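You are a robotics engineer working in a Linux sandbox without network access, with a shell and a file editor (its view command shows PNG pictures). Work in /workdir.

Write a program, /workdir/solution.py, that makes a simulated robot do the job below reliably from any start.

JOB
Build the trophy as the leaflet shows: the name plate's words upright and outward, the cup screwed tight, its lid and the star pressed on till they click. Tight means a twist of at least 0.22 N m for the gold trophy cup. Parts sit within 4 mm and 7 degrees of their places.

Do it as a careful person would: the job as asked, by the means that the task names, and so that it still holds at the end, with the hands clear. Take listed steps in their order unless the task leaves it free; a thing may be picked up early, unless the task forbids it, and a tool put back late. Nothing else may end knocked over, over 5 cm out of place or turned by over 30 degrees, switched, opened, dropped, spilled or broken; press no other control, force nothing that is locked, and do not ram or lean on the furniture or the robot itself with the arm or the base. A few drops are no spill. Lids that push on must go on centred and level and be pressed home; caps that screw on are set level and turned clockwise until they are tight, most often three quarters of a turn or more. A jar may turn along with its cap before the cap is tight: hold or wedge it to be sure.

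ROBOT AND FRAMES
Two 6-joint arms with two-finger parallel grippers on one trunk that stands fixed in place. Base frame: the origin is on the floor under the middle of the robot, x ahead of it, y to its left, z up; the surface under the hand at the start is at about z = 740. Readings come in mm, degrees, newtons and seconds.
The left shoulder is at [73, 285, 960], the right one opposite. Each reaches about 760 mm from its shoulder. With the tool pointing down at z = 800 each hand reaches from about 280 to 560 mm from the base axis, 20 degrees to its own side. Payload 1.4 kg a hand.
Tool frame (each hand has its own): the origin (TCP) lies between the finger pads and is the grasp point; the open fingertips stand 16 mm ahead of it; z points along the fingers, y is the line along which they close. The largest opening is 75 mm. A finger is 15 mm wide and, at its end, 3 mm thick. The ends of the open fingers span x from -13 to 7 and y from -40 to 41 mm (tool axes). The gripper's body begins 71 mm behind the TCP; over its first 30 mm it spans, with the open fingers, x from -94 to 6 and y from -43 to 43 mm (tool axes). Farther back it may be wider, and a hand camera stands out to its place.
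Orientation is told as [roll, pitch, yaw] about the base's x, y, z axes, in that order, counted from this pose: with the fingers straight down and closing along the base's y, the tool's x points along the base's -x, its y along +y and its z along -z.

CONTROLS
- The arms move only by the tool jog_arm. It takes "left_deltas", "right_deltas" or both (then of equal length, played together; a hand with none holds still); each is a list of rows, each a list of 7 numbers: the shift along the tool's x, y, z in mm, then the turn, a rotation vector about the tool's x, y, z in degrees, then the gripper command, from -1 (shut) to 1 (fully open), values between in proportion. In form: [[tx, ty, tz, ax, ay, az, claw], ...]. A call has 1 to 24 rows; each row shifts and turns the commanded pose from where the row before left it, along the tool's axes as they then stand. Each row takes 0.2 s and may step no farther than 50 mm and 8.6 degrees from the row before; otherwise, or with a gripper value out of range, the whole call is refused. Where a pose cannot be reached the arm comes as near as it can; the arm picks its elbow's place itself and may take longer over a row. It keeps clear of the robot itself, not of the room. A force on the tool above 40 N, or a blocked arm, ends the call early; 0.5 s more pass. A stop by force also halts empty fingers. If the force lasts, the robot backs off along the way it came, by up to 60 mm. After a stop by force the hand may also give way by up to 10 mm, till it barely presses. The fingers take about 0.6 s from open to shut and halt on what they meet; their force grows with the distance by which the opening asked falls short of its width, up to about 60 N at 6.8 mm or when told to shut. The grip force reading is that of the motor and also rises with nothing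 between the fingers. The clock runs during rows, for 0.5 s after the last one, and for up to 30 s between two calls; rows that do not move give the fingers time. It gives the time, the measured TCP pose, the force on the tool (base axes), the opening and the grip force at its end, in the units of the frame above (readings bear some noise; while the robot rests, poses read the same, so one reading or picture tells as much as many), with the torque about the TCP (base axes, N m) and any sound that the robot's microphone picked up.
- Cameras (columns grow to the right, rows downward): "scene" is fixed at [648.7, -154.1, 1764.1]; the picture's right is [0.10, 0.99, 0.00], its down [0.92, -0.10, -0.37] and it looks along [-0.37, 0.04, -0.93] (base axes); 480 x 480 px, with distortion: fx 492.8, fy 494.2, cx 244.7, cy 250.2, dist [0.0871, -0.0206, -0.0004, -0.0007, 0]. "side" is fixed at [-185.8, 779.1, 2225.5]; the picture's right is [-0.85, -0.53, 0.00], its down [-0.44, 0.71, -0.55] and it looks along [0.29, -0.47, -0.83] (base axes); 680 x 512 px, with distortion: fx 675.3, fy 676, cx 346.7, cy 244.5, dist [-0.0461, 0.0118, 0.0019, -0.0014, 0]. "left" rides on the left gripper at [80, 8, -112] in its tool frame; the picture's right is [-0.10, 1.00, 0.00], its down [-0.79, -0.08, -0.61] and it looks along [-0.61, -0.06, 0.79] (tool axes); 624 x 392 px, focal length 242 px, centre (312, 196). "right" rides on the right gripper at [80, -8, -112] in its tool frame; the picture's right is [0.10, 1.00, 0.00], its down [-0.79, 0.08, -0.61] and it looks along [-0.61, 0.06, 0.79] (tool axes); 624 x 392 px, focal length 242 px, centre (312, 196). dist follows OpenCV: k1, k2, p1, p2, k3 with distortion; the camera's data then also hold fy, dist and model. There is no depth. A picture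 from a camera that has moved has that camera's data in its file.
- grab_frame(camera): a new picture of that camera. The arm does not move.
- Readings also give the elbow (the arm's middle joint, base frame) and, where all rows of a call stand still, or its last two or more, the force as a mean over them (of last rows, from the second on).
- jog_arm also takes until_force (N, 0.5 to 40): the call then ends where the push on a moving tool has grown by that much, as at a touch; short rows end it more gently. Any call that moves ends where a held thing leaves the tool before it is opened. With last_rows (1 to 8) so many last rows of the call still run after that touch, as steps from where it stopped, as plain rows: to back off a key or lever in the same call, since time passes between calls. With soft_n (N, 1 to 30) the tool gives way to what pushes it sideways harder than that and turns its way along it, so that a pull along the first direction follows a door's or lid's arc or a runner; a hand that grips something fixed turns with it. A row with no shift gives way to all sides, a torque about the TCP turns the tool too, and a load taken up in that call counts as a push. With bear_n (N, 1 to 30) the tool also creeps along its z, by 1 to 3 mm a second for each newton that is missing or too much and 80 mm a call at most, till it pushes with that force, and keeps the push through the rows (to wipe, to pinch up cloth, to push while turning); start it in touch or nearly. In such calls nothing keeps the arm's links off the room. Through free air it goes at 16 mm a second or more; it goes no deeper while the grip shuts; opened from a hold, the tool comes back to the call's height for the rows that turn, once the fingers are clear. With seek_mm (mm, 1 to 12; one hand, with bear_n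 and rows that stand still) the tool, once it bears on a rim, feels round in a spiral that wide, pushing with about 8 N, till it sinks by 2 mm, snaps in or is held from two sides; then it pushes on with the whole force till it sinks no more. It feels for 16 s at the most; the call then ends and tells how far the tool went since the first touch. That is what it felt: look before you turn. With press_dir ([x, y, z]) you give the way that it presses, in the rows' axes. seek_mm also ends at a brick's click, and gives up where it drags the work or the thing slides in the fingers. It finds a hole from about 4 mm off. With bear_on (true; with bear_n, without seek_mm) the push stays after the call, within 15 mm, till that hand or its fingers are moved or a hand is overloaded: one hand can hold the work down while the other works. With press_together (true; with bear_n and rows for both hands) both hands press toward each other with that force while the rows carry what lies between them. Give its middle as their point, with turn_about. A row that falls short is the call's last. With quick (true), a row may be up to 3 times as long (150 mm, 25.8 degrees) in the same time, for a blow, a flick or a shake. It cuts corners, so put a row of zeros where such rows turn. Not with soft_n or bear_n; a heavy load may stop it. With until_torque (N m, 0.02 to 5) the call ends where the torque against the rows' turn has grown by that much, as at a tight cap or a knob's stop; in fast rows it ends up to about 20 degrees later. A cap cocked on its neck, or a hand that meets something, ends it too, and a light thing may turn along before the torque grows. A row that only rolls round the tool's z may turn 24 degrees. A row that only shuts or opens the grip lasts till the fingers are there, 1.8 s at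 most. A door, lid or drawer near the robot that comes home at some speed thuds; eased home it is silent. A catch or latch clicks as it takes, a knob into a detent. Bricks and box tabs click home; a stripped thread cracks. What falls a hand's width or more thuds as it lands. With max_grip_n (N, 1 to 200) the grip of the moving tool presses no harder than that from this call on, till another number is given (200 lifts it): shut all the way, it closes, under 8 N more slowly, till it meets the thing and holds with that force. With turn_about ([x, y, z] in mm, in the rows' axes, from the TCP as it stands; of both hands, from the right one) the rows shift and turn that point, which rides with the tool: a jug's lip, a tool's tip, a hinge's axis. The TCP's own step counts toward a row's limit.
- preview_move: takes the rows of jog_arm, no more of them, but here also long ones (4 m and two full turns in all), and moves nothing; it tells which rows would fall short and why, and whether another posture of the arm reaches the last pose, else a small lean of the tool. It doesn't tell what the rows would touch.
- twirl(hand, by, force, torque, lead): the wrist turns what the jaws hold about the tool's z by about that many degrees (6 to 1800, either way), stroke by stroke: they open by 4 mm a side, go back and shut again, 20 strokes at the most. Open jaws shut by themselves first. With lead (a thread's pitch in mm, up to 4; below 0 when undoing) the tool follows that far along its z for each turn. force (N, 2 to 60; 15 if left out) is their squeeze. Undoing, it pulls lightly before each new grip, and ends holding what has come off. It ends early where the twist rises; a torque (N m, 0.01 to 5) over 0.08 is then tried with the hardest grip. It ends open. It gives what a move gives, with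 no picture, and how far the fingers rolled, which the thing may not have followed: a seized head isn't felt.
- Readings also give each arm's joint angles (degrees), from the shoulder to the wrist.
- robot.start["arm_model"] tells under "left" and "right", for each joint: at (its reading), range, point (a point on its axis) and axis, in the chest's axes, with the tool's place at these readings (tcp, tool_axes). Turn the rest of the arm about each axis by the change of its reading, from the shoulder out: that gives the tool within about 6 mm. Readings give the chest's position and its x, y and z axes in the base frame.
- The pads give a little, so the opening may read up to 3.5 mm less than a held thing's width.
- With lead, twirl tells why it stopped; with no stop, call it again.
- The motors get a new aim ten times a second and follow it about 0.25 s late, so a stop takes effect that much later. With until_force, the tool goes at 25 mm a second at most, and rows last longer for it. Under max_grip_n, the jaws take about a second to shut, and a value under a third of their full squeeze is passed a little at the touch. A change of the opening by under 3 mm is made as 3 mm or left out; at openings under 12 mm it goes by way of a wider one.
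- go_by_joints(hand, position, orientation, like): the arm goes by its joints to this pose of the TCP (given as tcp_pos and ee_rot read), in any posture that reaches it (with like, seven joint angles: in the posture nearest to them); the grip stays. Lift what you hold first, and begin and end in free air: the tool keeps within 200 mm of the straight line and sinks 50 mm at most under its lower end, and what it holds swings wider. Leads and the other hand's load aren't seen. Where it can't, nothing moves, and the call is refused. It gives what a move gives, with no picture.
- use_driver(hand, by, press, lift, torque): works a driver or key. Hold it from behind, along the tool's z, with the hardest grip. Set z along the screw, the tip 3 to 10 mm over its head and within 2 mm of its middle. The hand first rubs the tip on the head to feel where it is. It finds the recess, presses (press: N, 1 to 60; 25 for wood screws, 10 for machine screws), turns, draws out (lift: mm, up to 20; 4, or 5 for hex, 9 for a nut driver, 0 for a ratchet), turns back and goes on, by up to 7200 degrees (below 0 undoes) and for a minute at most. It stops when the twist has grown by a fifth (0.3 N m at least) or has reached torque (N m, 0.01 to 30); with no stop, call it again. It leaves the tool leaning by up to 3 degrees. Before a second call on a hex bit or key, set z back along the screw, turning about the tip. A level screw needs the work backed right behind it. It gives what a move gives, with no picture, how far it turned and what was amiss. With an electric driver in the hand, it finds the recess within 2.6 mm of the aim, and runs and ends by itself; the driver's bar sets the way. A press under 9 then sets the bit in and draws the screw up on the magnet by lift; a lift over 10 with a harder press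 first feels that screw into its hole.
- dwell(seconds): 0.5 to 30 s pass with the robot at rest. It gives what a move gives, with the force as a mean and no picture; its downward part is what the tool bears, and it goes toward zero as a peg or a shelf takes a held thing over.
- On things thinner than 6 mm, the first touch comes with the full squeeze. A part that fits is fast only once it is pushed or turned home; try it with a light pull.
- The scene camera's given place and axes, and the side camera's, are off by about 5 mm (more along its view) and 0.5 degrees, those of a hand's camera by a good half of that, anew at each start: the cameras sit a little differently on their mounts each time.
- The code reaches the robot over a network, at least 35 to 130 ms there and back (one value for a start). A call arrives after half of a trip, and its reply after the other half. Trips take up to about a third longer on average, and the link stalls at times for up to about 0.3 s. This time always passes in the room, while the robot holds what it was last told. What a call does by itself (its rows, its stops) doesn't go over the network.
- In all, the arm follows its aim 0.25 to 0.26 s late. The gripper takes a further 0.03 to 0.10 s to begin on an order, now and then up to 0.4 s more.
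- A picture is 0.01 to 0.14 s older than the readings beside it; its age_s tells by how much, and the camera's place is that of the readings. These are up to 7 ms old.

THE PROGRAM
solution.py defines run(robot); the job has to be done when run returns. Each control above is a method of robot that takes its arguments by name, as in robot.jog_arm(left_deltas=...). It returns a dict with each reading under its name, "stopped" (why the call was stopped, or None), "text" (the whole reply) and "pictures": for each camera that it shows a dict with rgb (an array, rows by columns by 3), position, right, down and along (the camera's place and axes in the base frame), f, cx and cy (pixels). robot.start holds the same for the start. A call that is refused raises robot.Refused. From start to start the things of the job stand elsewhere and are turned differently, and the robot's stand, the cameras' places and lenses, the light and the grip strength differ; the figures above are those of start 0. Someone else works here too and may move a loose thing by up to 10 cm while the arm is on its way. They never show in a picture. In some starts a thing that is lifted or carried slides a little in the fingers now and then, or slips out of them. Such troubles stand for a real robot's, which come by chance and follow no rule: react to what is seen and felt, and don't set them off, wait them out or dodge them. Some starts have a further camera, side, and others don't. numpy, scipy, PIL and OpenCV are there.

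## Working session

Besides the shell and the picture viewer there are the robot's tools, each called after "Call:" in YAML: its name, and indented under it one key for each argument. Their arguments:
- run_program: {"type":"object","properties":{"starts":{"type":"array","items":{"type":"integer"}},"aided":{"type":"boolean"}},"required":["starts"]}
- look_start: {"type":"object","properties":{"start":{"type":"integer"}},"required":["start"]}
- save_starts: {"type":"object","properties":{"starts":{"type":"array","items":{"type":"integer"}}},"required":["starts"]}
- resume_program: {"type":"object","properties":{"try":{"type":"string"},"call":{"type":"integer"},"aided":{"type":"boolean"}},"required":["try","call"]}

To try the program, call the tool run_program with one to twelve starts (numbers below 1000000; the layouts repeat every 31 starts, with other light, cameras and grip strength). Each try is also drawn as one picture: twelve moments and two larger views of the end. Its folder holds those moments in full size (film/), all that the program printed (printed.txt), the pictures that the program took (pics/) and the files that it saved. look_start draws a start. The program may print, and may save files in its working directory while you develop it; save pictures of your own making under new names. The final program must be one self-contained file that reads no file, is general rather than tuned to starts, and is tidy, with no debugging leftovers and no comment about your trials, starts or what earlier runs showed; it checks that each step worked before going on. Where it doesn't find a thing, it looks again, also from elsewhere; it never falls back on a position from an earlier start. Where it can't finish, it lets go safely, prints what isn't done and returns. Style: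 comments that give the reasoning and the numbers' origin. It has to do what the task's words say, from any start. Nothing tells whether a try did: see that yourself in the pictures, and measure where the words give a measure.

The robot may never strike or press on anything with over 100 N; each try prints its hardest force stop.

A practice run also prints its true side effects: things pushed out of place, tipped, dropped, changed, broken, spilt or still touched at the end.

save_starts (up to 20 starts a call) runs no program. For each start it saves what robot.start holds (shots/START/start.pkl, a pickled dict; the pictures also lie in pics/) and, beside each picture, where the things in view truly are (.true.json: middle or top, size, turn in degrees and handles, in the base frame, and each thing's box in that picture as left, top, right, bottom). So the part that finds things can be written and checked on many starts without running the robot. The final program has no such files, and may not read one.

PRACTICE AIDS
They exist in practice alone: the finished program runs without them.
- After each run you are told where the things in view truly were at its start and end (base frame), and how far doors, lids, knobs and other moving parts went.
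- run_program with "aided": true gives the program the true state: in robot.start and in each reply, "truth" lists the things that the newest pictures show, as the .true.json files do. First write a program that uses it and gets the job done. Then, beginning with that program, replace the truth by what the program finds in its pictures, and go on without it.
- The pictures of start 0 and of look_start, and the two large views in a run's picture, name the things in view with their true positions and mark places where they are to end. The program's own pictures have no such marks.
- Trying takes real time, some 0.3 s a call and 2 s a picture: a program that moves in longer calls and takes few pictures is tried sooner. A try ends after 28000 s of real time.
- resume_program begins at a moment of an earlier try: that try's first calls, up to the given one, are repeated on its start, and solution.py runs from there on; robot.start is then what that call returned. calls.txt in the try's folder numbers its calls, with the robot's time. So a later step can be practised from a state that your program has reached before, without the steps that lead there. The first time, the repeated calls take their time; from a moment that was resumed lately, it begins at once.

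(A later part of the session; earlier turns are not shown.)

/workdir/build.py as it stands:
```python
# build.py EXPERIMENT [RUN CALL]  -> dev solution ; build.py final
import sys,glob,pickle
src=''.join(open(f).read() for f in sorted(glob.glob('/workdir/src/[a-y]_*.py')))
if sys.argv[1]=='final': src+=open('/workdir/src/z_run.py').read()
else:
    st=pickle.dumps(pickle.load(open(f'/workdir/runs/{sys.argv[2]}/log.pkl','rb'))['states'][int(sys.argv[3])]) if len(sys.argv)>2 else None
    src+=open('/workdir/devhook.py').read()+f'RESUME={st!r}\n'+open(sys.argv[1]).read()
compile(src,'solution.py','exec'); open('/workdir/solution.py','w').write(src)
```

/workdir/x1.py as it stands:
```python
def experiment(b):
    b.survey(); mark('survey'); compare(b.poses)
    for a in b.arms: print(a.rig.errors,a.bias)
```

```bash
cd /workdir && ls && wc -l src/*.py devhook.py build.py lab.py x1.py && cat src/a_geo.py src/b_shapes.py
```

```text
build.py
cal1.py
cal2.py
cal3.py
cal4.py
dev.py
dev2.py
devhook.py
ex1.py
ex10.py
ex11.py
ex12.py
ex13.py
ex14.py
ex15.py
ex16.py
ex2.py
ex3.py
ex4.py
ex5.py
ex6.py
ex7.py
ex8.py
ex9.py
kin.py
kin2.py
lab.py
mont.py
pics
runs
seg0.py
shots
solution.py
src
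start0
tmp
truth.py
vis0.py
x1.py
  140 src/a_geo.py
  161 src/b_shapes.py
   59 src/c_parts.py
  190 src/d_view.py
  214 src/e_find.py
  184 src/f_arm.py
  135 src/g_room.py
  115 src/h_bench.py
   46 devhook.py
    8 build.py
   47 lab.py
    3 x1.py
 1302 total
import copy
import itertools
from functools import cached_property

import cv2
import numpy as np
from scipy.optimize import linear_sum_assignment
from scipy.spatial.transform import Rotation

# ---------------------------------------------------------------------------------------------
# Geometry. Poses are 4 x 4 matrices; lengths are in mm, angles in degrees.
# ---------------------------------------------------------------------------------------------

TABLE = 740.0                                   # height of the work top, from the job sheet
X, Y, Z = np.eye(3)
DOWN = np.diag([-1.0, 1.0, -1.0, 1.0])          # the tool's axes at roll = pitch = yaw = 0
norm = np.linalg.norm


def shift(*offset):
    """A translation, given as three numbers or as one vector."""
    T = np.eye(4)
    T[:3, 3] = np.ravel(offset)
    return T


def turn(axis, degrees):
    """A rotation about a unit axis; an array of angles gives an array of poses."""
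    a = np.radians(degrees)[..., None, None]
    K = np.zeros((4, 4))
    K[:3, :3] = np.cross(np.eye(3), axis)
    return np.eye(4) + np.sin(a) * K + (1 - np.cos(a)) * (K @ K)


def twist(vector):
    """The rotation with this rotation vector."""
    T = np.eye(4)
    T[:3, :3] = Rotation.from_rotvec(vector, degrees=True).as_matrix()
    return T


def rotvec(T):
    return Rotation.from_matrix(T[..., :3, :3]).as_rotvec(degrees=True)


def inverse(T):
    return np.linalg.inv(T)


def place(T):
    return T[..., :3, 3]


def carry(T, points):
    return np.asarray(points, float) @ T[:3, :3].T + place(T)


def about(point, T):
    """The rotation T, made about the given point."""
    return shift(point) @ T @ shift(-np.asarray(point))


def at(point, T):
    """The orientation of T, put at the given point."""
    T = T.copy()
    T[:3, 3] = point
    return T


def between(A, B, part):
    """The pose that part of the way from A to B."""
    return at(place(A) + part * (place(B) - place(A)), twist(part * rotvec(B @ inverse(A))) @ A)


def heading(vector):
    return np.degrees(np.arctan2(vector[1], vector[0]))


def angle(u, v):
    return np.degrees(np.arctan2(norm(np.cross(u, v)), np.dot(u, v)))


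def aligning(u, v):
    """The least rotation that brings direction u onto direction v."""
    axis = np.cross(u, v)
    return twist(axis / max(norm(axis), 1e-12) * angle(u, v))


def wrap(degrees, period=360):
    return (degrees + period / 2) % period - period / 2


# ---------------------------------------------------------------------------------------------
# The arms' kinematics in closed form. Link lengths and joint ranges are those of
# robot.start["arm_model"], less its third joint, which is locked. side is 1 (left) or -1.
# ---------------------------------------------------------------------------------------------

RANGES = np.array([[-148, 173], [-88, 118], [2, 175], [-88, 88], [2, 178], [-118, 118]], float)
UPPER_ARM, FOREARM, WRIST_DROP = 264.0, np.array([245.0, 0, 60]), 74.0
WRIST_TO_TCP = np.array([-44.0, 0, -166.3])


def shoulder(side):
    return np.array([60.0, 300.0 * side, 960.0])


def chain(side, q):
    """Tool pose, joint places and joint axes for joint angles q (any leading shape)."""
    q = np.moveaxis(np.asarray(q, float), -1, 0)
    links = [(shoulder(side), -side * Z, q[0]), (20 * X, Y, q[1]), (UPPER_ARM * Z, Y, q[2] - 90),
             (FOREARM, Y, q[3] - 90), (-WRIST_DROP * Z, side * X, q[4] - 90), (0 * Z, side * Z, q[5])]
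    T, places, axes = np.eye(4), [], []
    for offset, axis, degrees in links:
        T = T @ shift(offset) @ turn(axis, degrees)
        places.append(place(T))
        axes.append(T[..., :3, :3] @ axis)
    return T @ shift(WRIST_TO_TCP) @ DOWN, np.stack(places, -2), np.stack(axes, -2)


def solve_joints(side, T):
    """Elbow-up joint angles for tool poses T (any leading shape); NaN where it is too far."""
    flange = T @ DOWN @ shift(-WRIST_TO_TCP)
    x, y, z = np.moveaxis(place(flange) - shoulder(side), -1, 0)
    azimuth = np.degrees(np.arctan2(y, x))
    M = turn(Z, -azimuth) @ flange
    pitch = np.arctan2(M[..., 0, 2], M[..., 2, 2])
    swing = np.degrees(np.arcsin(np.clip(-M[..., 1, 2], -1, 1)))
    roll = np.degrees(np.arctan2(M[..., 1, 0], M[..., 1, 1]))
    out, up = np.hypot(x, y) - 20 + WRIST_DROP * np.sin(pitch), z + WRIST_DROP * np.cos(pitch)
    span, a, b = np.hypot(out, up), UPPER_ARM, norm(FOREARM)
    with np.errstate(invalid='ignore'):
        lean = np.degrees(np.arctan2(out, up) - np.arccos((a * a + span ** 2 - b * b) / (2 * a * span)))
        bend = np.degrees(np.arccos((span ** 2 - a * a - b * b) / (2 * a * b))) + heading(FOREARM[::2])
    return np.stack([-side * azimuth, lean, bend, np.degrees(pitch) - lean - bend + 180,
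                     90 + side * swing, side * roll], -1)


def leeway(q):
    """Degrees left to the nearest joint limit; very negative where there is no solution."""
    return np.nan_to_num(np.minimum(q - RANGES[:, 0], RANGES[:, 1] - q).min(-1), nan=-999)


# ---------------------------------------------------------------------------------------------
# Shapes. Each piece tells what lies inside it, which edges it offers to an eye (points,
# tangents, weights) and which point sets make up its outline.
# ---------------------------------------------------------------------------------------------

GREEN, GREY, GOLD, RED, BLUE = range(5)         # colour classes; GOLD takes in wood, GREY black and white
SKIN = 0.15                                     # an edge must not be hidden by its own surface


def circle(radius, z, count):
    a = np.linspace(0, 2 * np.pi, count, endpoint=False)
    return np.c_[radius * np.cos(a), radius * np.sin(a), np.full(count, z)]


def segment(a, b, step, weight):
    count = int(norm(b - a) / step + 0.5)
    u = (np.arange(count)[:, None] + 0.5) / max(count, 1)
    return np.c_[a + u * (b - a), np.tile(np.r_[b - a, weight], (count, 1))]


class Lathe:
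    """A turned piece: outer and bore are (radius, z) profiles, rings its crisp circular edges.

    Polished flanks mirror the table, so that their outline is faint; flank is its weight.
    """

    def __init__(self, colour, outer, bore=(), rings=(), flank=1.0):
        self.colour, self.rings, self.flank = colour, rings, flank
        self.outer, self.bore = np.array(outer, float), np.array(bore, float).reshape(-1, 2)
        self.patches = [np.vstack([circle(*a, 20), circle(*b, 20)]) for a, b in zip(outer, outer[1:])]

    def inside(self, P):
        r, z = np.hypot(P[..., 0], P[..., 1]), P[..., 2]
        solid = r < np.interp(z, self.outer[:, 1], self.outer[:, 0]) - SKIN
        if len(self.bore):
            solid &= r > np.interp(z, self.bore[:, 1], self.bore[:, 0], -1, -1) + SKIN
        return solid & (z > self.outer[0, 1] + SKIN) & (z < self.outer[-1, 1] - SKIN)

    def edges(self, eye, step):
        found = []
        for radius, z in self.rings:
            P = circle(radius, z, int(max(10, 2 * np.pi * radius / step)))
            found.append(np.c_[P, -P[:, 1], P[:, 0], 0 * P[:, 0], np.ones(len(P))])
        # The outline of the flanks: ring points where the surface turns away from the eye.
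        reach, bearing = max(norm(eye[:2]), 1e-6), heading(eye)
        slopes = np.arctan2(*np.diff(self.outer, axis=0).T)

        def grazing(radius, z, slope):
            cosine = (radius + np.tan(slope) * (eye[2] - z)) / reach
            return np.degrees(np.arccos(np.clip(cosine, -1, 1)))

        for a, b, slope in zip(self.outer, self.outer[1:], slopes):
            half = grazing(*a, slope)
            for sign in (-1, 1) if 0 < half < 180 else ():
                ends = carry(turn(Z, bearing + sign * half), [[a[0], 0, a[1]], [b[0], 0, b[1]]])
                found.append(segment(*ends, step, self.flank))
        for (radius, z), below, above in zip(self.outer, np.r_[np.pi / 2, slopes], np.r_[slopes, -np.pi / 2]):
            if below > above and (radius, z) not in self.rings:
                P = circle(radius, z, int(max(10, 2 * np.pi * radius / step)))
                off = abs(wrap(heading(P.T) - bearing))
                P = P[(off > grazing(radius, z, below)) & (off < grazing(radius, z, above))]
                found.append(np.c_[P, -P[:, 1], P[:, 0], 0 * P[:, 0], np.full(len(P), self.flank)])
        return np.vstack(found)


class Prism:
    """A polygon drawn out from z = low to z = high."""

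    def __init__(self, colour, polygon, low, high, weight=1.0):
        self.colour, self.weight, self.low, self.high = colour, weight, low, high
        self.polygon = np.array(polygon, float)
        self.sides = list(zip(self.polygon, np.roll(self.polygon, -1, 0)))
        middle = self.polygon.mean(0)
        self.patches = [np.array([[*p, z] for p in (a, b, middle) for z in (low, high)]) for a, b in self.sides]

    def inside(self, P):
        middle = self.polygon.mean(0)
        x, y = (P[..., k] + SKIN * np.sign(P[..., k] - middle[k]) for k in (0, 1))
        solid = np.zeros(x.shape, bool)
        for a, b in self.sides:
            if a[1] != b[1]:
                solid ^= ((a[1] > y) != (b[1] > y)) & (x < a[0] + (y - a[1]) * (b[0] - a[0]) / (b[1] - a[1]))
        return solid & (P[..., 2] > self.low + SKIN) & (P[..., 2] < self.high - SKIN)

    def edges(self, eye, step):
        lines = [(np.r_[a, z], np.r_[b, z]) for a, b in self.sides for z in (self.low, self.high)]
        lines += [(np.r_[a, self.low], np.r_[a, self.high]) for a in self.polygon]
        return np.vstack([segment(a, b, step, self.weight) for a, b in lines])


def box(colour, xs, ys, zs, weight=1.0):
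    return Prism(colour, [(xs[i], ys[j]) for i, j in ((0, 0), (1, 0), (1, 1), (0, 1))], *zs, weight)


class Finger:
    """A finger that lies on the +y side of its pad's plane; rows are (z, least x, most x, thickness)."""

    colour = GREY

    def __init__(self, rows, grown=0.0):
        self.rows = np.array(rows, float) + grown * np.array([0, -1, 1, 1])
        self.rows[-1, 0] += grown
        corners = [[(x, y, z) for x in (x0, x1) for y in (0, thick)] for z, x0, x1, thick in self.rows]
        self.corners = np.array(corners)
        self.patches = [np.vstack(pair) for pair in zip(self.corners, self.corners[1:])]

    def inside(self, P):
        x0, x1, thick = (np.interp(P[..., 2], self.rows[:, 0], self.rows[:, k], np.nan, np.nan) for k in (1, 2, 3))
        return (P[..., 0] > x0 + SKIN) & (P[..., 0] < x1 - SKIN) & (P[..., 1] > SKIN) & (P[..., 1] < thick - SKIN)

    def edges(self, eye, step):
        """The outline that the hand's own camera sees: the pad's far edge, the back's near edge, the tip."""
        line = np.vstack([self.corners[:, 0], self.corners[::-1, 3]])
        return np.vstack([segment(a, b, step, 1.0) for a, b in zip(line, line[1:])])


class Model:
    """Pieces, each with its pose in the model's frame."""

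    # Distances along a line of sight at which it is tested for cover: fine near the edge itself.
    SIGHT = np.r_[np.arange(0.6, 6, 0.6), np.arange(6, 30, 1.5), np.arange(30, 200, 3)]

    def __init__(self, *pieces):
        self.pieces = [p if isinstance(p, tuple) else (p, np.eye(4)) for p in pieces]

    def __add__(self, other):
        return Model(*self.pieces, *other.pieces)

    def moved(self, T):
        return Model(*[(piece, T @ P) for piece, P in self.pieces])

    @cached_property
    def points(self):
        return np.vstack([carry(T, np.vstack(piece.patches)) for piece, T in self.pieces])

    @cached_property
    def middle(self):
        return (self.points.min(0) + self.points.max(0)) / 2

    def hides(self, points, eye):
        ways = (eye - points) / norm(eye - points, axis=1, keepdims=True)
        hidden = np.zeros(len(points), bool)
        for piece, T in self.pieces:
            corners = np.vstack(piece.patches)
            samples = carry(inverse(T), points)[:, None] + (ways @ T[:3, :3])[:, None] * self.SIGHT[:, None]
            near = ((samples > corners.min(0) - 1) & (samples < corners.max(0) + 1)).all(2)
            hidden[np.nonzero(near)[0][piece.inside(samples[near])]] = True
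        return hidden

    def edges(self, eye, step):
        """Rows of point, tangent and weight for the edges that the eye sees."""
        found = []
        for piece, T in self.pieces:
            E = piece.edges(carry(inverse(T), eye), step)
            found.append(np.c_[carry(T, E[:, :3]), E[:, 3:6] @ T[:3, :3].T, E[:, 6]])
        E = np.vstack(found)
        E = E[E[:, 6] > 0]
        E[:, 3:6] /= norm(E[:, 3:6], axis=1, keepdims=True)
        return E[~self.hides(E[:, :3], eye)]
```

```bash
cd /workdir && cat src/c_parts.py src/d_view.py
```

```text
# ---------------------------------------------------------------------------------------------
# The kit and the gripper, as measured in close-up pictures. A part's origin is the middle of
# its underside, with z up as it stands in the finished trophy.
# ---------------------------------------------------------------------------------------------

BORE = 3.15                                     # radius of the holes that go over the 6 mm rod
ROD_TIP = 169.0                                 # above the table
PLATE_IN_STAND = shift(-25, 0, 4)
STAR_MIDDLE = 30.0                              # above the peg's end


def through(height):
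    return [(BORE, 0), (BORE, height)]


def star_outline(tip, notch):
    return [carry(turn(Z, 36 * k), [0, notch if k % 2 else tip, 0])[:2] for k in range(10)]


MODELS = {
    'base': Model(box(GREY, (-44.5, 44.5), (-44.5, 44.5), (0, 30)),
                  Lathe(GREY, [(3, 30), (3, ROD_TIP)], flank=0.5),
                  box(GOLD, (-35, 35), (-50, -45), (0, 3), 0.4),
                  box(GOLD, (-35, -29), (-50, -45), (3, 28), 0.4),
                  box(GOLD, (29, 35), (-50, -45), (3, 28), 0.4),
                  box(GOLD, (-29, 29), (-45.5, -45), (3, 28), 0)),
    'plate': Model(box(GREY, (-31, 31), (-1, 1), (0, 38))),
    'stand': Model(box(GOLD, (-75, 75), (-20, 20), (0, 14)), box(GREY, (49, 55), (-3, 3), (14, 14.2))),
    'drum': Model(Lathe(GREY, [(27.85, 0), (27.85, 18)], through(18), [(27.85, 18), (BORE, 18)])),
    'dish': Model(Lathe(GOLD, [(26, 0), (26.8, 2), (26.8, 6), (24.6, 12)], through(2.3) + [(21.8, 2.31), (21.8, 12)],
                        [(24.6, 12), (21.8, 12), (21.8, 2.31), (BORE, 2.3)], 0.3)),
    'column': Model(Lathe(BLUE, [(19.55, 0), (19.55, 70)], [(16.8, 0), (16.8, 70)], [(19.55, 70), (16.8, 70)])),
    'top': Model(Lathe(GREY, [(16.5, 0), (16.5, 6), (23.85, 6.01), (23.85, 13.5), (18, 16)], through(16),
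                       [(23.85, 13.5), (BORE, 16)], 0.5)),
    'stem': Model(Lathe(GOLD, [(16, 0), (16, 3.7), (9, 9), (9, 24), (12, 28)], through(28),
                        [(16, 3.7), (12, 28), (BORE, 28)], 0.5)),
    'cup': Model(Lathe(GOLD, [(14.2, 0), (14.2, 2.5), (7, 8), (7, 14), (19.7, 22), (24, 30), (26.5, 42), (27.6, 58)],
                       [(19.5, 32.5), (24.1, 58)], [(14.2, 2.5), (27.6, 58), (24.1, 58), (19.5, 32.5)], 0.3)),
    'lid': Model(Lathe(GOLD, [(23, 0), (23, 6), (28, 6.01), (28, 8.8), (7.9, 18.5), (7.9, 30)], [(3.2, 20), (3.2, 30)],
                       [(28, 8.8), (7.9, 18.5), (7.9, 30), (3.2, 30)], 0.5)),
    'star': Model((Prism(RED, star_outline(19, 9.3), -3, 3), shift(0, 0, STAR_MIDDLE) @ turn(X, 90)),
                  Lathe(GOLD, [(2.5, 0), (2.5, 8), (7, 8.01), (7, 11), (3.4, 11.01), (3.4, 21)], (),
                        [(7, 8.01), (7, 11)], 0.7)),
}
MODELS['rack'] = MODELS['stand'] + MODELS['plate'].moved(PLATE_IN_STAND)
# Lying down, the star rests on its collar and its top point, which tips it by 5.5 degrees.
STAR_LYING = shift(0, STAR_MIDDLE, 7.9) @ turn(X, 95.5)

FINGER = [(-55.7, -51.9, 10.6, 21.4), (-13.6, -25.9, 8.4, 6.5), (3.9, -14.5, 7.8, 3.9), (15.6, -3.4, 7.7, 1.6)]
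PALM = Model(box(GREY, (-94, 13), (-62, 62), (-100, -55), 0))
MOUNTS = {1: shift(80, 7.85, -111.1) @ twist([-28.43, -31.37, 91.75]),      # hand cameras in the tool frame
          -1: shift(80, -7.85, -112.2) @ twist([-30.56, -27.71, 81.08])}


def fingers(opening, grown=0.0):
    finger, pad = Finger(FINGER, grown), shift(0, opening / 2 - grown / 2, 0)
    return Model((finger, pad), (finger, np.diag([1.0, -1, 1, 1]) @ pad))


# ---------------------------------------------------------------------------------------------
# Pictures: colour classes, and the fit of a model's edges.
# ---------------------------------------------------------------------------------------------

UNSEEN = 5                                      # class of the pixels that the hand itself covers


def camera_pose(picture):
    axes = np.c_[picture['right'], picture['down'], picture['along']]
    return shift(picture['position']) @ twist(Rotation.from_matrix(axes).as_rotvec(degrees=True))


class View:
    """A picture without distortion, and the pose that its camera is taken to have."""

    def __init__(self, picture, table_hue=None):
        self.f, self.centre = picture['f'], np.array([picture['cx'], picture['cy']]) - 0.5
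        self.pose, self.cover, self.reading = camera_pose(picture), Model(), None
        rgb = picture['rgb']
        if 'dist' in picture:
            ideal = np.array([[self.f, 0, self.centre[0]], [0, self.f, self.centre[1]], [0, 0, 1]])
            lens = ideal.copy()
            lens[1, 1] = picture['fy']
            rgb = cv2.undistort(rgb, lens, np.array(picture['dist']), None, ideal)
        self.rgb, self.size = rgb.astype(np.float32), np.array(rgb.shape[1::-1])
        # Log ratios of the channels are the same in light and shade. Counted from the table's own
        # ratios, they don't depend on a camera's colour cast either.
        log = np.log(cv2.GaussianBlur(self.rgb, (0, 0), 0.7) + 8)
        hue = log[..., 1:2] - log[..., ::2]
        if table_hue is None:
            table_hue = np.median(hue[(hue[..., 0] > 0) & (hue.sum(2) > 0.27) & (log.mean(2) > 4)], axis=0)
        self.table_hue = table_hue
        over_red, over_blue = np.moveaxis(hue - table_hue, 2, 0)
        self.labels = np.select(
            [(abs(over_red) < 0.075) & (abs(over_blue) < 0.13) & (log.mean(2) > 3.6),
             (over_red < -0.65) & (over_blue < -0.5 * over_red - 0.3),
             (over_blue < -0.5) & (over_red > 0.1),
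             over_blue - 0.7 * over_red > 0.26],
            [GREEN, RED, BLUE, GOLD], GREY).astype(np.uint8)
        # Edges are looked for in brightness and, with more weight, in hue: shadows have none.
        log = np.log(self.rgb + 20)
        self.tones = np.dstack([log.mean(2), 2 * (log[..., 1] - log[..., 0]), 1.2 * (log[..., 1] - log[..., 2])])

    def posed(self, pose):
        """The same picture, in a frame in which its camera has that pose."""
        view = copy.copy(self)
        view.pose, view.cover = pose, self.cover.moved(pose @ inverse(self.pose))
        return view

    def pixels(self, points):
        P = carry(inverse(self.pose), points)
        return P[..., :2] / np.maximum(P[..., 2:], 1e-3) * self.f + self.centre

    def shows(self, pixels, border=3):
        return ((pixels > border) & (pixels < self.size - 1 - border)).all(-1)

    def rays(self, pixels):
        flat = (np.asarray(pixels) - self.centre) / self.f
        ways = np.concatenate([flat, np.ones_like(flat[..., :1])], -1) @ self.pose[:3, :3].T
        return ways / norm(ways, axis=-1, keepdims=True)

    def on_level(self, pixels, z):
        ways = self.rays(pixels)
        return place(self.pose) + ways * (z - self.pose[2, 3]) / np.minimum(ways[..., 2:], -1e-3)

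    def paint(self, model, canvas, corner=(0, 0), colour=None):
        """Draws the model's pieces, the farthest first, in their colour classes."""
        patches = [(piece.colour, carry(T, P)) for piece, T in model.pieces for P in piece.patches]
        for own, P in sorted(patches, key=lambda patch: -norm(patch[1].mean(0) - place(self.pose))):
            outline = cv2.convexHull(np.clip((self.pixels(P) - corner) * 8, -3e4, 3e4).astype(np.int32))
            cv2.fillConvexPoly(canvas, outline, int(own if colour is None else colour), shift=3)
        return canvas

    def blobs(self, colours):
        """Middle (pixels), area and long axis of each patch of these colour classes."""
        mask = cv2.morphologyEx(np.isin(self.labels, colours).astype(np.uint8), cv2.MORPH_OPEN, np.ones((3, 3)))
        found = []
        for outline in cv2.findContours(mask, cv2.RETR_CCOMP, cv2.CHAIN_APPROX_NONE)[0]:
            m = cv2.moments(outline)
            if m['m00'] > 15 and cv2.contourArea(outline, oriented=True) < 0:
                slope = 0.5 * np.arctan2(2 * m['mu11'], m['mu20'] - m['mu02'])
                found.append((np.array([m['m10'], m['m01']]) / m['m00'], m['m00'] + len(outline) / 2,
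                              np.array([np.cos(slope), np.sin(slope)])))
        return found

    def likeness(self, model):
        """0 to 1: the overlap of the model's colours with the picture's, close around the model."""
        uv = self.pixels(model.points)
        low, high = np.maximum(uv.min(0) - 6, 0).astype(int), np.minimum(uv.max(0) + 7, self.size).astype(int)
        if (high - low < 8).any():
            return 0.0
        seen = self.labels[low[1]:high[1], low[0]:high[0]]
        drawn = self.paint(model, np.zeros(seen.shape, np.uint8), low)
        near = (cv2.dilate(drawn, np.ones((9, 9))) > 0) & (seen != UNSEEN)
        pairs = [(drawn > 0, seen > 0)] + [(drawn == c, seen == c) for c in {p.colour for p, _ in model.pieces}]
        if (near & (drawn > 0)).sum() < 40:
            return 0.0
        return np.mean([((a & b & near).sum() + 5) / (((a | b) & near).sum() + 5) for a, b in pairs])

    def contour(self, model, T, cover):
        """The edges of the model at pose T that show in this picture, about 2.5 pixels apart."""
        eye = carry(inverse(T), place(self.pose))
        E = model.edges(eye, 2.5 * norm(eye - model.middle) / self.f)
        E = E[self.shows(self.pixels(carry(T, E[:, :3])))]
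        return E[~cover.hides(carry(T, E[:, :3]), place(self.pose))]

    def normals(self, E, T):
        points = carry(T, E[:, :3])
        uv = self.pixels(points)
        along = self.pixels(points + 0.2 * E[:, 3:6] @ T[:3, :3].T) - uv
        return points, uv, along[:, ::-1] * [-1, 1] / (norm(along, axis=1, keepdims=True) + 1e-9)

    def profiles(self, image, uv, normals, steps):
        """The image across each edge point, as a mean over three pixels along the edge."""
        grid = uv[:, None] + normals[:, None] * steps[:, None]
        along = normals[:, None, ::-1] * [-1, 1]
        return np.mean([cv2.remap(image, (grid + k * along).astype(np.float32), None, cv2.INTER_CUBIC,
                                  borderMode=cv2.BORDER_REPLICATE) for k in (-1, 0, 1)], axis=0)

    def nearest_edges(self, uv, normals, reach):
        """Offset of the likeliest edge along each normal, and its strength from 0 to 1."""
        steps = np.arange(-reach - 2, reach + 2.01, 0.5)
        slope, plain = (norm(P[:, 2:] - P[:, :-2], axis=2) for P in
                        (self.profiles(image, uv, normals, steps) for image in (self.tones, self.rgb)))
        steps, rows = steps[1:-1], np.arange(len(uv))
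        peak = (slope[:, 2:-2] >= slope[:, 1:-3]) & (slope[:, 2:-2] > slope[:, 3:-1])
        merit = peak * np.minimum(slope, 0.2 + 0.2 * slope)[:, 2:-2] * np.exp(-(steps[2:-2] / reach) ** 2)
        k = merit.argmax(1) + 2
        strength = np.clip((slope[rows, k] - 0.03) / 0.1, 0, 1) * peak[rows, k - 2]
        # The logarithm shifts an edge to its dark side, so its exact place is taken from plain values.
        k += np.argmax([plain[rows, k + d] for d in (-1, 0, 1)], axis=0) - 1
        a, b, c = (plain[rows, k + d] for d in (-1, 0, 1))
        return steps[k] + np.clip(0.25 * (a - c) / np.minimum(a - 2 * b + c, -1e-6), -0.25, 0.25), strength

    def best_shift(self, uv, normals, weights, reach):
        """The shift in whole pixels that lays the most edge points on edges of their own direction."""
        low = np.floor(uv.min(0)) - reach - 3
        size = (np.ceil(uv.max(0)) + reach + 4 - low).astype(int)
        tones = cv2.warpAffine(self.tones, np.c_[np.eye(2), -low], tuple(size), borderMode=cv2.BORDER_REPLICATE)
        gy, gx = np.gradient(cv2.GaussianBlur(tones, (0, 0), 0.8), axis=(0, 1))
        xx, xy, yy = (gx * gx).sum(2), (gx * gy).sum(2), (gy * gy).sum(2)
        shifts = np.mgrid[-reach:reach + 1, -reach:reach + 1].reshape(2, -1).T
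        u, v = np.moveaxis(np.round(uv - low).astype(int) + shifts[:, None], 2, 0)
        nx, ny = normals.T
        across = np.maximum(nx * nx * xx[v, u] + 2 * nx * ny * xy[v, u] + ny * ny * yy[v, u], 0)
        response = np.sqrt(across) - np.sqrt(np.maximum(xx[v, u] + yy[v, u] - across, 0))
        merit = np.tanh(np.maximum(response, 0) / 0.08) @ weights
        return shifts[np.argmax(merit * (1 - 0.15 * (norm(shifts, axis=1) / reach) ** 2))]

    def fit(self, model, guess, spread, reach=0, cover=None):
        """Fits the model's edges to the picture's.

        spread: how far the guess may be off, as three shifts of the model's middle and three
        turns about it. reach: pixels to search for the whole model first. Returns a Fit.
        """
        cover = self.cover if cover is None else self.cover + cover
        prior = np.diag(1 / np.square(np.asarray(spread, float)))
        pivot, T, state = carry(guess, model.middle), guess, np.zeros(6)
        for band in ([0] if reach else []) + [4, 3, 2, 2, 1.5, 1.5]:
            if band in (0, 4, 2):
                E = self.contour(model, T, cover)
                if len(E) < 12:
                    return Fit(guess, 0.0, np.zeros((6, 6)))
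            points, uv, normals = self.normals(E, T)
            if band:
                offsets, strength = self.nearest_edges(uv, normals, band)
            else:
                offsets, strength = normals @ self.best_shift(uv, normals, E[:, 6], reach), 1.0
            P = carry(inverse(self.pose), points)
            slope = np.c_[normals, -(normals * P[:, :2]).sum(1) / P[:, 2]] * self.f / P[:, 2:] @ self.pose[:3, :3].T
            J = np.c_[slope, np.radians(np.cross(points - pivot - state[:3], slope))]
            step = np.zeros(6)
            for _ in range(4):
                # Neighbouring points share their errors, so each counts as if it were off by a pixel.
                weights = E[:, 6] * strength / (1 + ((offsets - J @ step) / (band / 3 or 99)) ** 2)
                information = J.T @ (J * weights[:, None])
                step = np.linalg.solve(information + prior, J.T @ (weights * offsets) - prior @ state)
            state += step
            T = shift(state[:3]) @ about(pivot, twist(state[3:])) @ guess
        support = np.average(strength * np.exp(-((offsets - J @ step) / 0.9) ** 2), weights=E[:, 6])
        return Fit(T, support, information)


class Fit:
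    """A fitted pose, the share of edges that bear it out, and the fit's information matrix."""

    def __init__(self, pose, support, information):
        self.pose, self.support, self.information = pose, support, information
```

```bash
cd /workdir && cat src/e_find.py
```

```text
# ---------------------------------------------------------------------------------------------
# Finding things on the table, and measuring the arms' errors by them.
# ---------------------------------------------------------------------------------------------

KIT = ('base', 'rack', 'drum', 'dish', 'column', 'top', 'stem', 'cup', 'lid', 'star')
STANDING = (10, 10, 10, 0.02, 0.02, 0.02)       # spreads for View.fit: a round part on the table
TURNED = (10, 10, 10, 0.02, 0.02, 10)           # the same for a thing whose heading shows
SYMMETRY = {'base': 4, 'rack': 2, 'stand': 2, 'star': 5}      # headings with nearly the same outline


def merit(view, model, fit):
    """0 to 1: how well edges and colours together bear a fit out."""
    return np.sqrt(fit.support * view.likeness(model.moved(fit.pose)))


def sightings(view, name, near=None, within=None):
    """Tries the thing on every patch of its colour. Returns (merit, pose) pairs, the best first."""
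    model = MODELS[name]
    rest = STAR_LYING if name == 'star' else np.eye(4)
    body = Model(model.pieces[0]).moved(rest)
    colour, folds = body.pieces[0][0].colour, SYMMETRY.get(name, 0)
    found = []
    for middle, area, long_axis in view.blobs([colour]):
        spot = view.on_level(middle, TABLE + body.middle[2]) - body.middle * Z
        if norm(spot - place(view.pose)) > 1600 or (near is not None and norm((spot - near)[:2]) > within):
            continue
        yaws = np.arange(0, 360 / folds, 12) if folds else [0]
        if folds == 2:
            yaws = [heading(np.subtract(*view.on_level([middle + long_axis, middle], TABLE)))]
        guesses = [shift(spot) @ turn(Z, yaw) for yaw in yaws]
        outline = cv2.convexHull(view.pixels(carry(guesses[0], body.points)).astype(np.float32))
        if not 0.3 < area / max(cv2.contourArea(outline), 1) < 1.8:
            continue
        guess = max(guesses, key=lambda T: view.likeness(body.moved(T)))
        if view.likeness(body.moved(guess)) < 0.35:
            continue
        spread = TURNED if folds else STANDING
        fit = view.fit(body if folds else model, guess, spread, 7)
        if folds:
            poses = [fit.pose @ turn(Z, 360 * k / folds) @ rest for k in range(folds)]
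            fits = [view.fit(model, T, spread) for T in poses]
            fit = max(fits, key=lambda f: merit(view, model, f))
        found.append((merit(view, model, fit), on_table(view, model, fit.pose, rest)))
    return sorted(found, key=lambda pair: -pair[0])


def on_table(view, model, T, rest):
    """Slides a fitted pose along the line of sight till the thing rests on the table."""
    way = carry(T, model.middle) - place(view.pose)
    return shift(way * (TABLE + rest[2, 3] - T[2, 3]) / way[2]) @ T


def identify(views, names):
    """The pose of each thing of the kit, by vote over the pictures. No two share a spot."""
    spots, votes = [], []
    for view, name in itertools.product(views, names):
        for score, T in sightings(view, name):
            middle = carry(T, MODELS[name].middle)[:2]
            k = next((k for k, spot in enumerate(spots) if norm(spot - middle) < 25), len(spots))
            if score > 0.5:
                spots += [middle] * (k == len(spots))
                votes.append((name, k, score ** 4, T))
    tally = np.zeros((len(names), len(spots)))
    for name, k, weight, _ in votes:
        tally[names.index(name), k] += weight
    poses = {}
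    for row, k in zip(*linear_sum_assignment(-tally)):
        own = [(weight, T) for name, spot, weight, T in votes if (name, spot) == (names[row], k)]
        if tally[row, k] > 0.4:
            poses[names[row]] = max((T for _, T in own), key=lambda T: sum(
                weight * np.exp(-norm(place(T) - place(U)) / 5 - norm(rotvec(T @ inverse(U))) / 10) for weight, U in own))
    return poses


class Rig:
    """Where an arm's tool and camera truly are, given the joint angles that it reads.

    The errors are six joint offsets, a shift of the shoulder, a shift of the tool and a turn of
    the camera. Their spreads follow the job sheet: 2 to 6 degrees, mostly in the wrist.
    """

    SPREAD = np.r_[1.5, 1.5, 1.5, 5, 3, 3, [15] * 3, [0.5] * 3, [0.3] * 3]
    SAG = np.array([0, 0.4, 0.3, 0.9, 2.4, 0]) / 300    # degrees per mm of the hand's lever, measured

    def __init__(self, side):
        self.side, self.mount, self.errors = side, MOUNTS[side], np.zeros(len(self.SPREAD))

    def sag(self, q):
        tool, places, axes = chain(self.side, q)
        weight_at = place(tool @ shift(-44, 0, -90))
        return self.SAG * (np.cross(axes, weight_at[..., None, :] - places) @ -Z)

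    def tool(self, q, errors=None):
        e = self.errors if errors is None else errors
        return shift(e[6:9]) @ chain(self.side, q + e[:6] + self.sag(q))[0] @ shift(e[9:12])

    def joints(self, T):
        e = self.errors
        q = solve_joints(self.side, shift(-e[6:9]) @ T @ shift(-e[9:12])) - e[:6]
        return q - self.sag(q - self.sag(q))

    def camera(self, q, errors=None):
        e = self.errors if errors is None else errors
        return self.tool(q, e) @ twist(e[12:]) @ self.mount

    def measure_mount(self, views):
        """The open fingers show where the camera sits (about 3 mm and 0.3 degrees off its drawing)."""
        fits = [view.posed(MOUNTS[self.side]).fit(fingers(75), np.eye(4), [3] * 3 + [0.3] * 3, 14, PALM)
                for view in views]
        poses = np.array([fit.pose for fit in fits])
        self.mount = inverse(shift(np.median(place(poses), 0)) @ twist(np.median(rotvec(poses), 0))) @ MOUNTS[self.side]


def adjust(rigs, marks, spread, pictures, tolerance):
    """One robust step of bundle adjustment on the rigs' errors and the marks' places.

    marks: (present places, expected places); spread: of the expected ones, per axis.
    pictures: (rig, joint angles, [(mark's index, its place in the camera frame, covariance)]).
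    Each picture is also allowed its own 1 mm and 0.15 degrees, for sag and play in the joints.
    """
    places, expected = marks
    n = len(Rig.SPREAD)
    state = np.concatenate([rig.errors for rig in rigs] + [(places - expected).ravel()])
    H = np.diag(1 / np.concatenate([Rig.SPREAD] * len(rigs) + [spread] * len(places)) ** 2.0)
    g = -H @ state
    for rig, q, seen in pictures:
        if not seen:
            continue
        index, points, covariances = (np.array(column) for column in zip(*seen))
        C, first = rig.camera(q), n * rigs.index(rig)
        world = carry(C, points)
        misfit = world - places[index]
        J = np.zeros((len(seen), 3, len(state)))
        for k, nudge in enumerate(np.eye(n) * 0.01):
            J[:, :, first + k] = (carry(rig.camera(q, rig.errors + nudge), points) - world) / 0.01
        play = np.vstack([np.c_[np.eye(3), np.radians(0.15) * np.cross(np.eye(3), p - place(C))] for p in world])
        S = play @ play.T
        for k, covariance in enumerate(C[:3, :3] @ covariances @ C[:3, :3].T):
            rows = slice(3 * k, 3 * k + 3)
            J[k, :, n * len(rigs) + 3 * index[k]:][:, :3] = -np.eye(3)
            distance = misfit[k] @ np.linalg.solve(covariance + tolerance ** 2 * np.eye(3), misfit[k])
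            S[rows, rows] += covariance * (1 + distance) ** 2
        J = J.reshape(-1, len(state))
        weighted = np.linalg.solve(S, J).T
        H, g = H + weighted @ J, g - weighted @ misfit.ravel()
    step = np.linalg.solve(H, g)
    for k, rig in enumerate(rigs):
        rig.errors = rig.errors + step[n * k:n * k + n]
    places += step[n * len(rigs):].reshape(-1, 3)


def small_blobs(view):
    """Middles (pixels) of the patches that have the size of a part, from the stem to the base."""
    found = []
    for middle, area, _ in view.blobs([GREY, GOLD, RED, BLUE]):
        distance = norm(view.on_level(middle, TABLE) - place(view.pose))
        if 300 < area * (distance / view.f) ** 2 < 20000 and distance < 1600:
            found.append(middle)
    return np.reshape(found, (-1, 2))


def align_roughly(rig, views, marks):
    """Brings a hand's pictures into line with the marks that the fixed camera has found."""
    pairs = [(view, small_blobs(view)) for view in views]
    pairs = [(view, view.posed(np.eye(4)).rays(blobs)) for view, blobs in pairs if len(blobs)]
    wrists = np.mgrid[-10:10.1:2, -8:8.1:2, -8:8.1:2].reshape(3, -1).T
    score = np.zeros(len(wrists))
    for view, rays in pairs:
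        C = inverse(rig.camera(view.reading + np.c_[0 * wrists, wrists]))
        ways = marks @ C[:, :3, :3].transpose(0, 2, 1) + place(C)[:, None]
        cosines = (ways / norm(ways, axis=2, keepdims=True) @ rays.T).max(1)
        score += np.exp((cosines - 1) / np.radians(2.5) ** 2).sum(1)
    rig.errors[3:6] += wrists[score.argmax()]
    places = marks.copy()
    for tolerance in (20, 20, 15, 10, 7, 5, 5):
        pictures = []
        for view, rays in pairs:
            ways = carry(inverse(rig.camera(view.reading)), places)
            nearest = (ways / norm(ways, axis=1, keepdims=True) @ rays.T).argmax(0)
            pictures.append((rig, view.reading, [(k, ray * norm(ways[k]), 16 * np.eye(3) + 1e5 * np.outer(ray, ray))
                                                 for k, ray in zip(nearest, rays)]))
        adjust([rig], (places, marks), [6, 6, 10], pictures, tolerance)


def calibrate(surveys, poses):
    """Refines the rigs and the things' poses by the edges in all pictures; surveys: {rig: views}."""
    names = list(poses)
    expected = np.array([carry(poses[name], MODELS[name].middle) for name in names])
    places = expected.copy()
    for reach in (8, 3):
        pictures, turns = [], {name: [0.0] for name in names}
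        for rig, views in surveys.items():
            for view in views:
                view, seen = view.posed(rig.camera(view.reading)), []
                for k, name in enumerate(names):
                    model, R = MODELS[name], view.pose[:3, :3]
                    others = sum((MODELS[other].moved(poses[other]) for other in names if other != name and
                                  norm(place(poses[other]) - places[k]) < 150), Model())
                    fit = view.fit(model, poses[name], TURNED if name in SYMMETRY else STANDING, reach, others)
                    if merit(view, model, fit) > 0.55:
                        point = carry(inverse(view.pose) @ fit.pose, model.middle)
                        # Blur may make a small thing look a few percent larger or smaller: nearer or farther.
                        covariance = R.T @ np.linalg.inv(fit.information[:3, :3] + 1e-4 * np.eye(3)) @ R
                        seen.append((k, point, covariance + 0.04 ** 2 * np.outer(point, point) + 0.1 * np.eye(3)))
                        turns[name].append(rotvec(fit.pose @ inverse(poses[name]))[2])
                pictures.append((rig, view.reading, seen))
        for tolerance in (6, 3, 2, 2):
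            adjust(list(surveys), (places, expected), [50, 50, 0.3], pictures, tolerance)
        for k, name in enumerate(names):
            T = turn(Z, np.median(turns[name])) @ poses[name]
            poses[name] = shift((places[k] - carry(T, MODELS[name].middle)) * [1, 1, 0]) @ T
    return pictures
```

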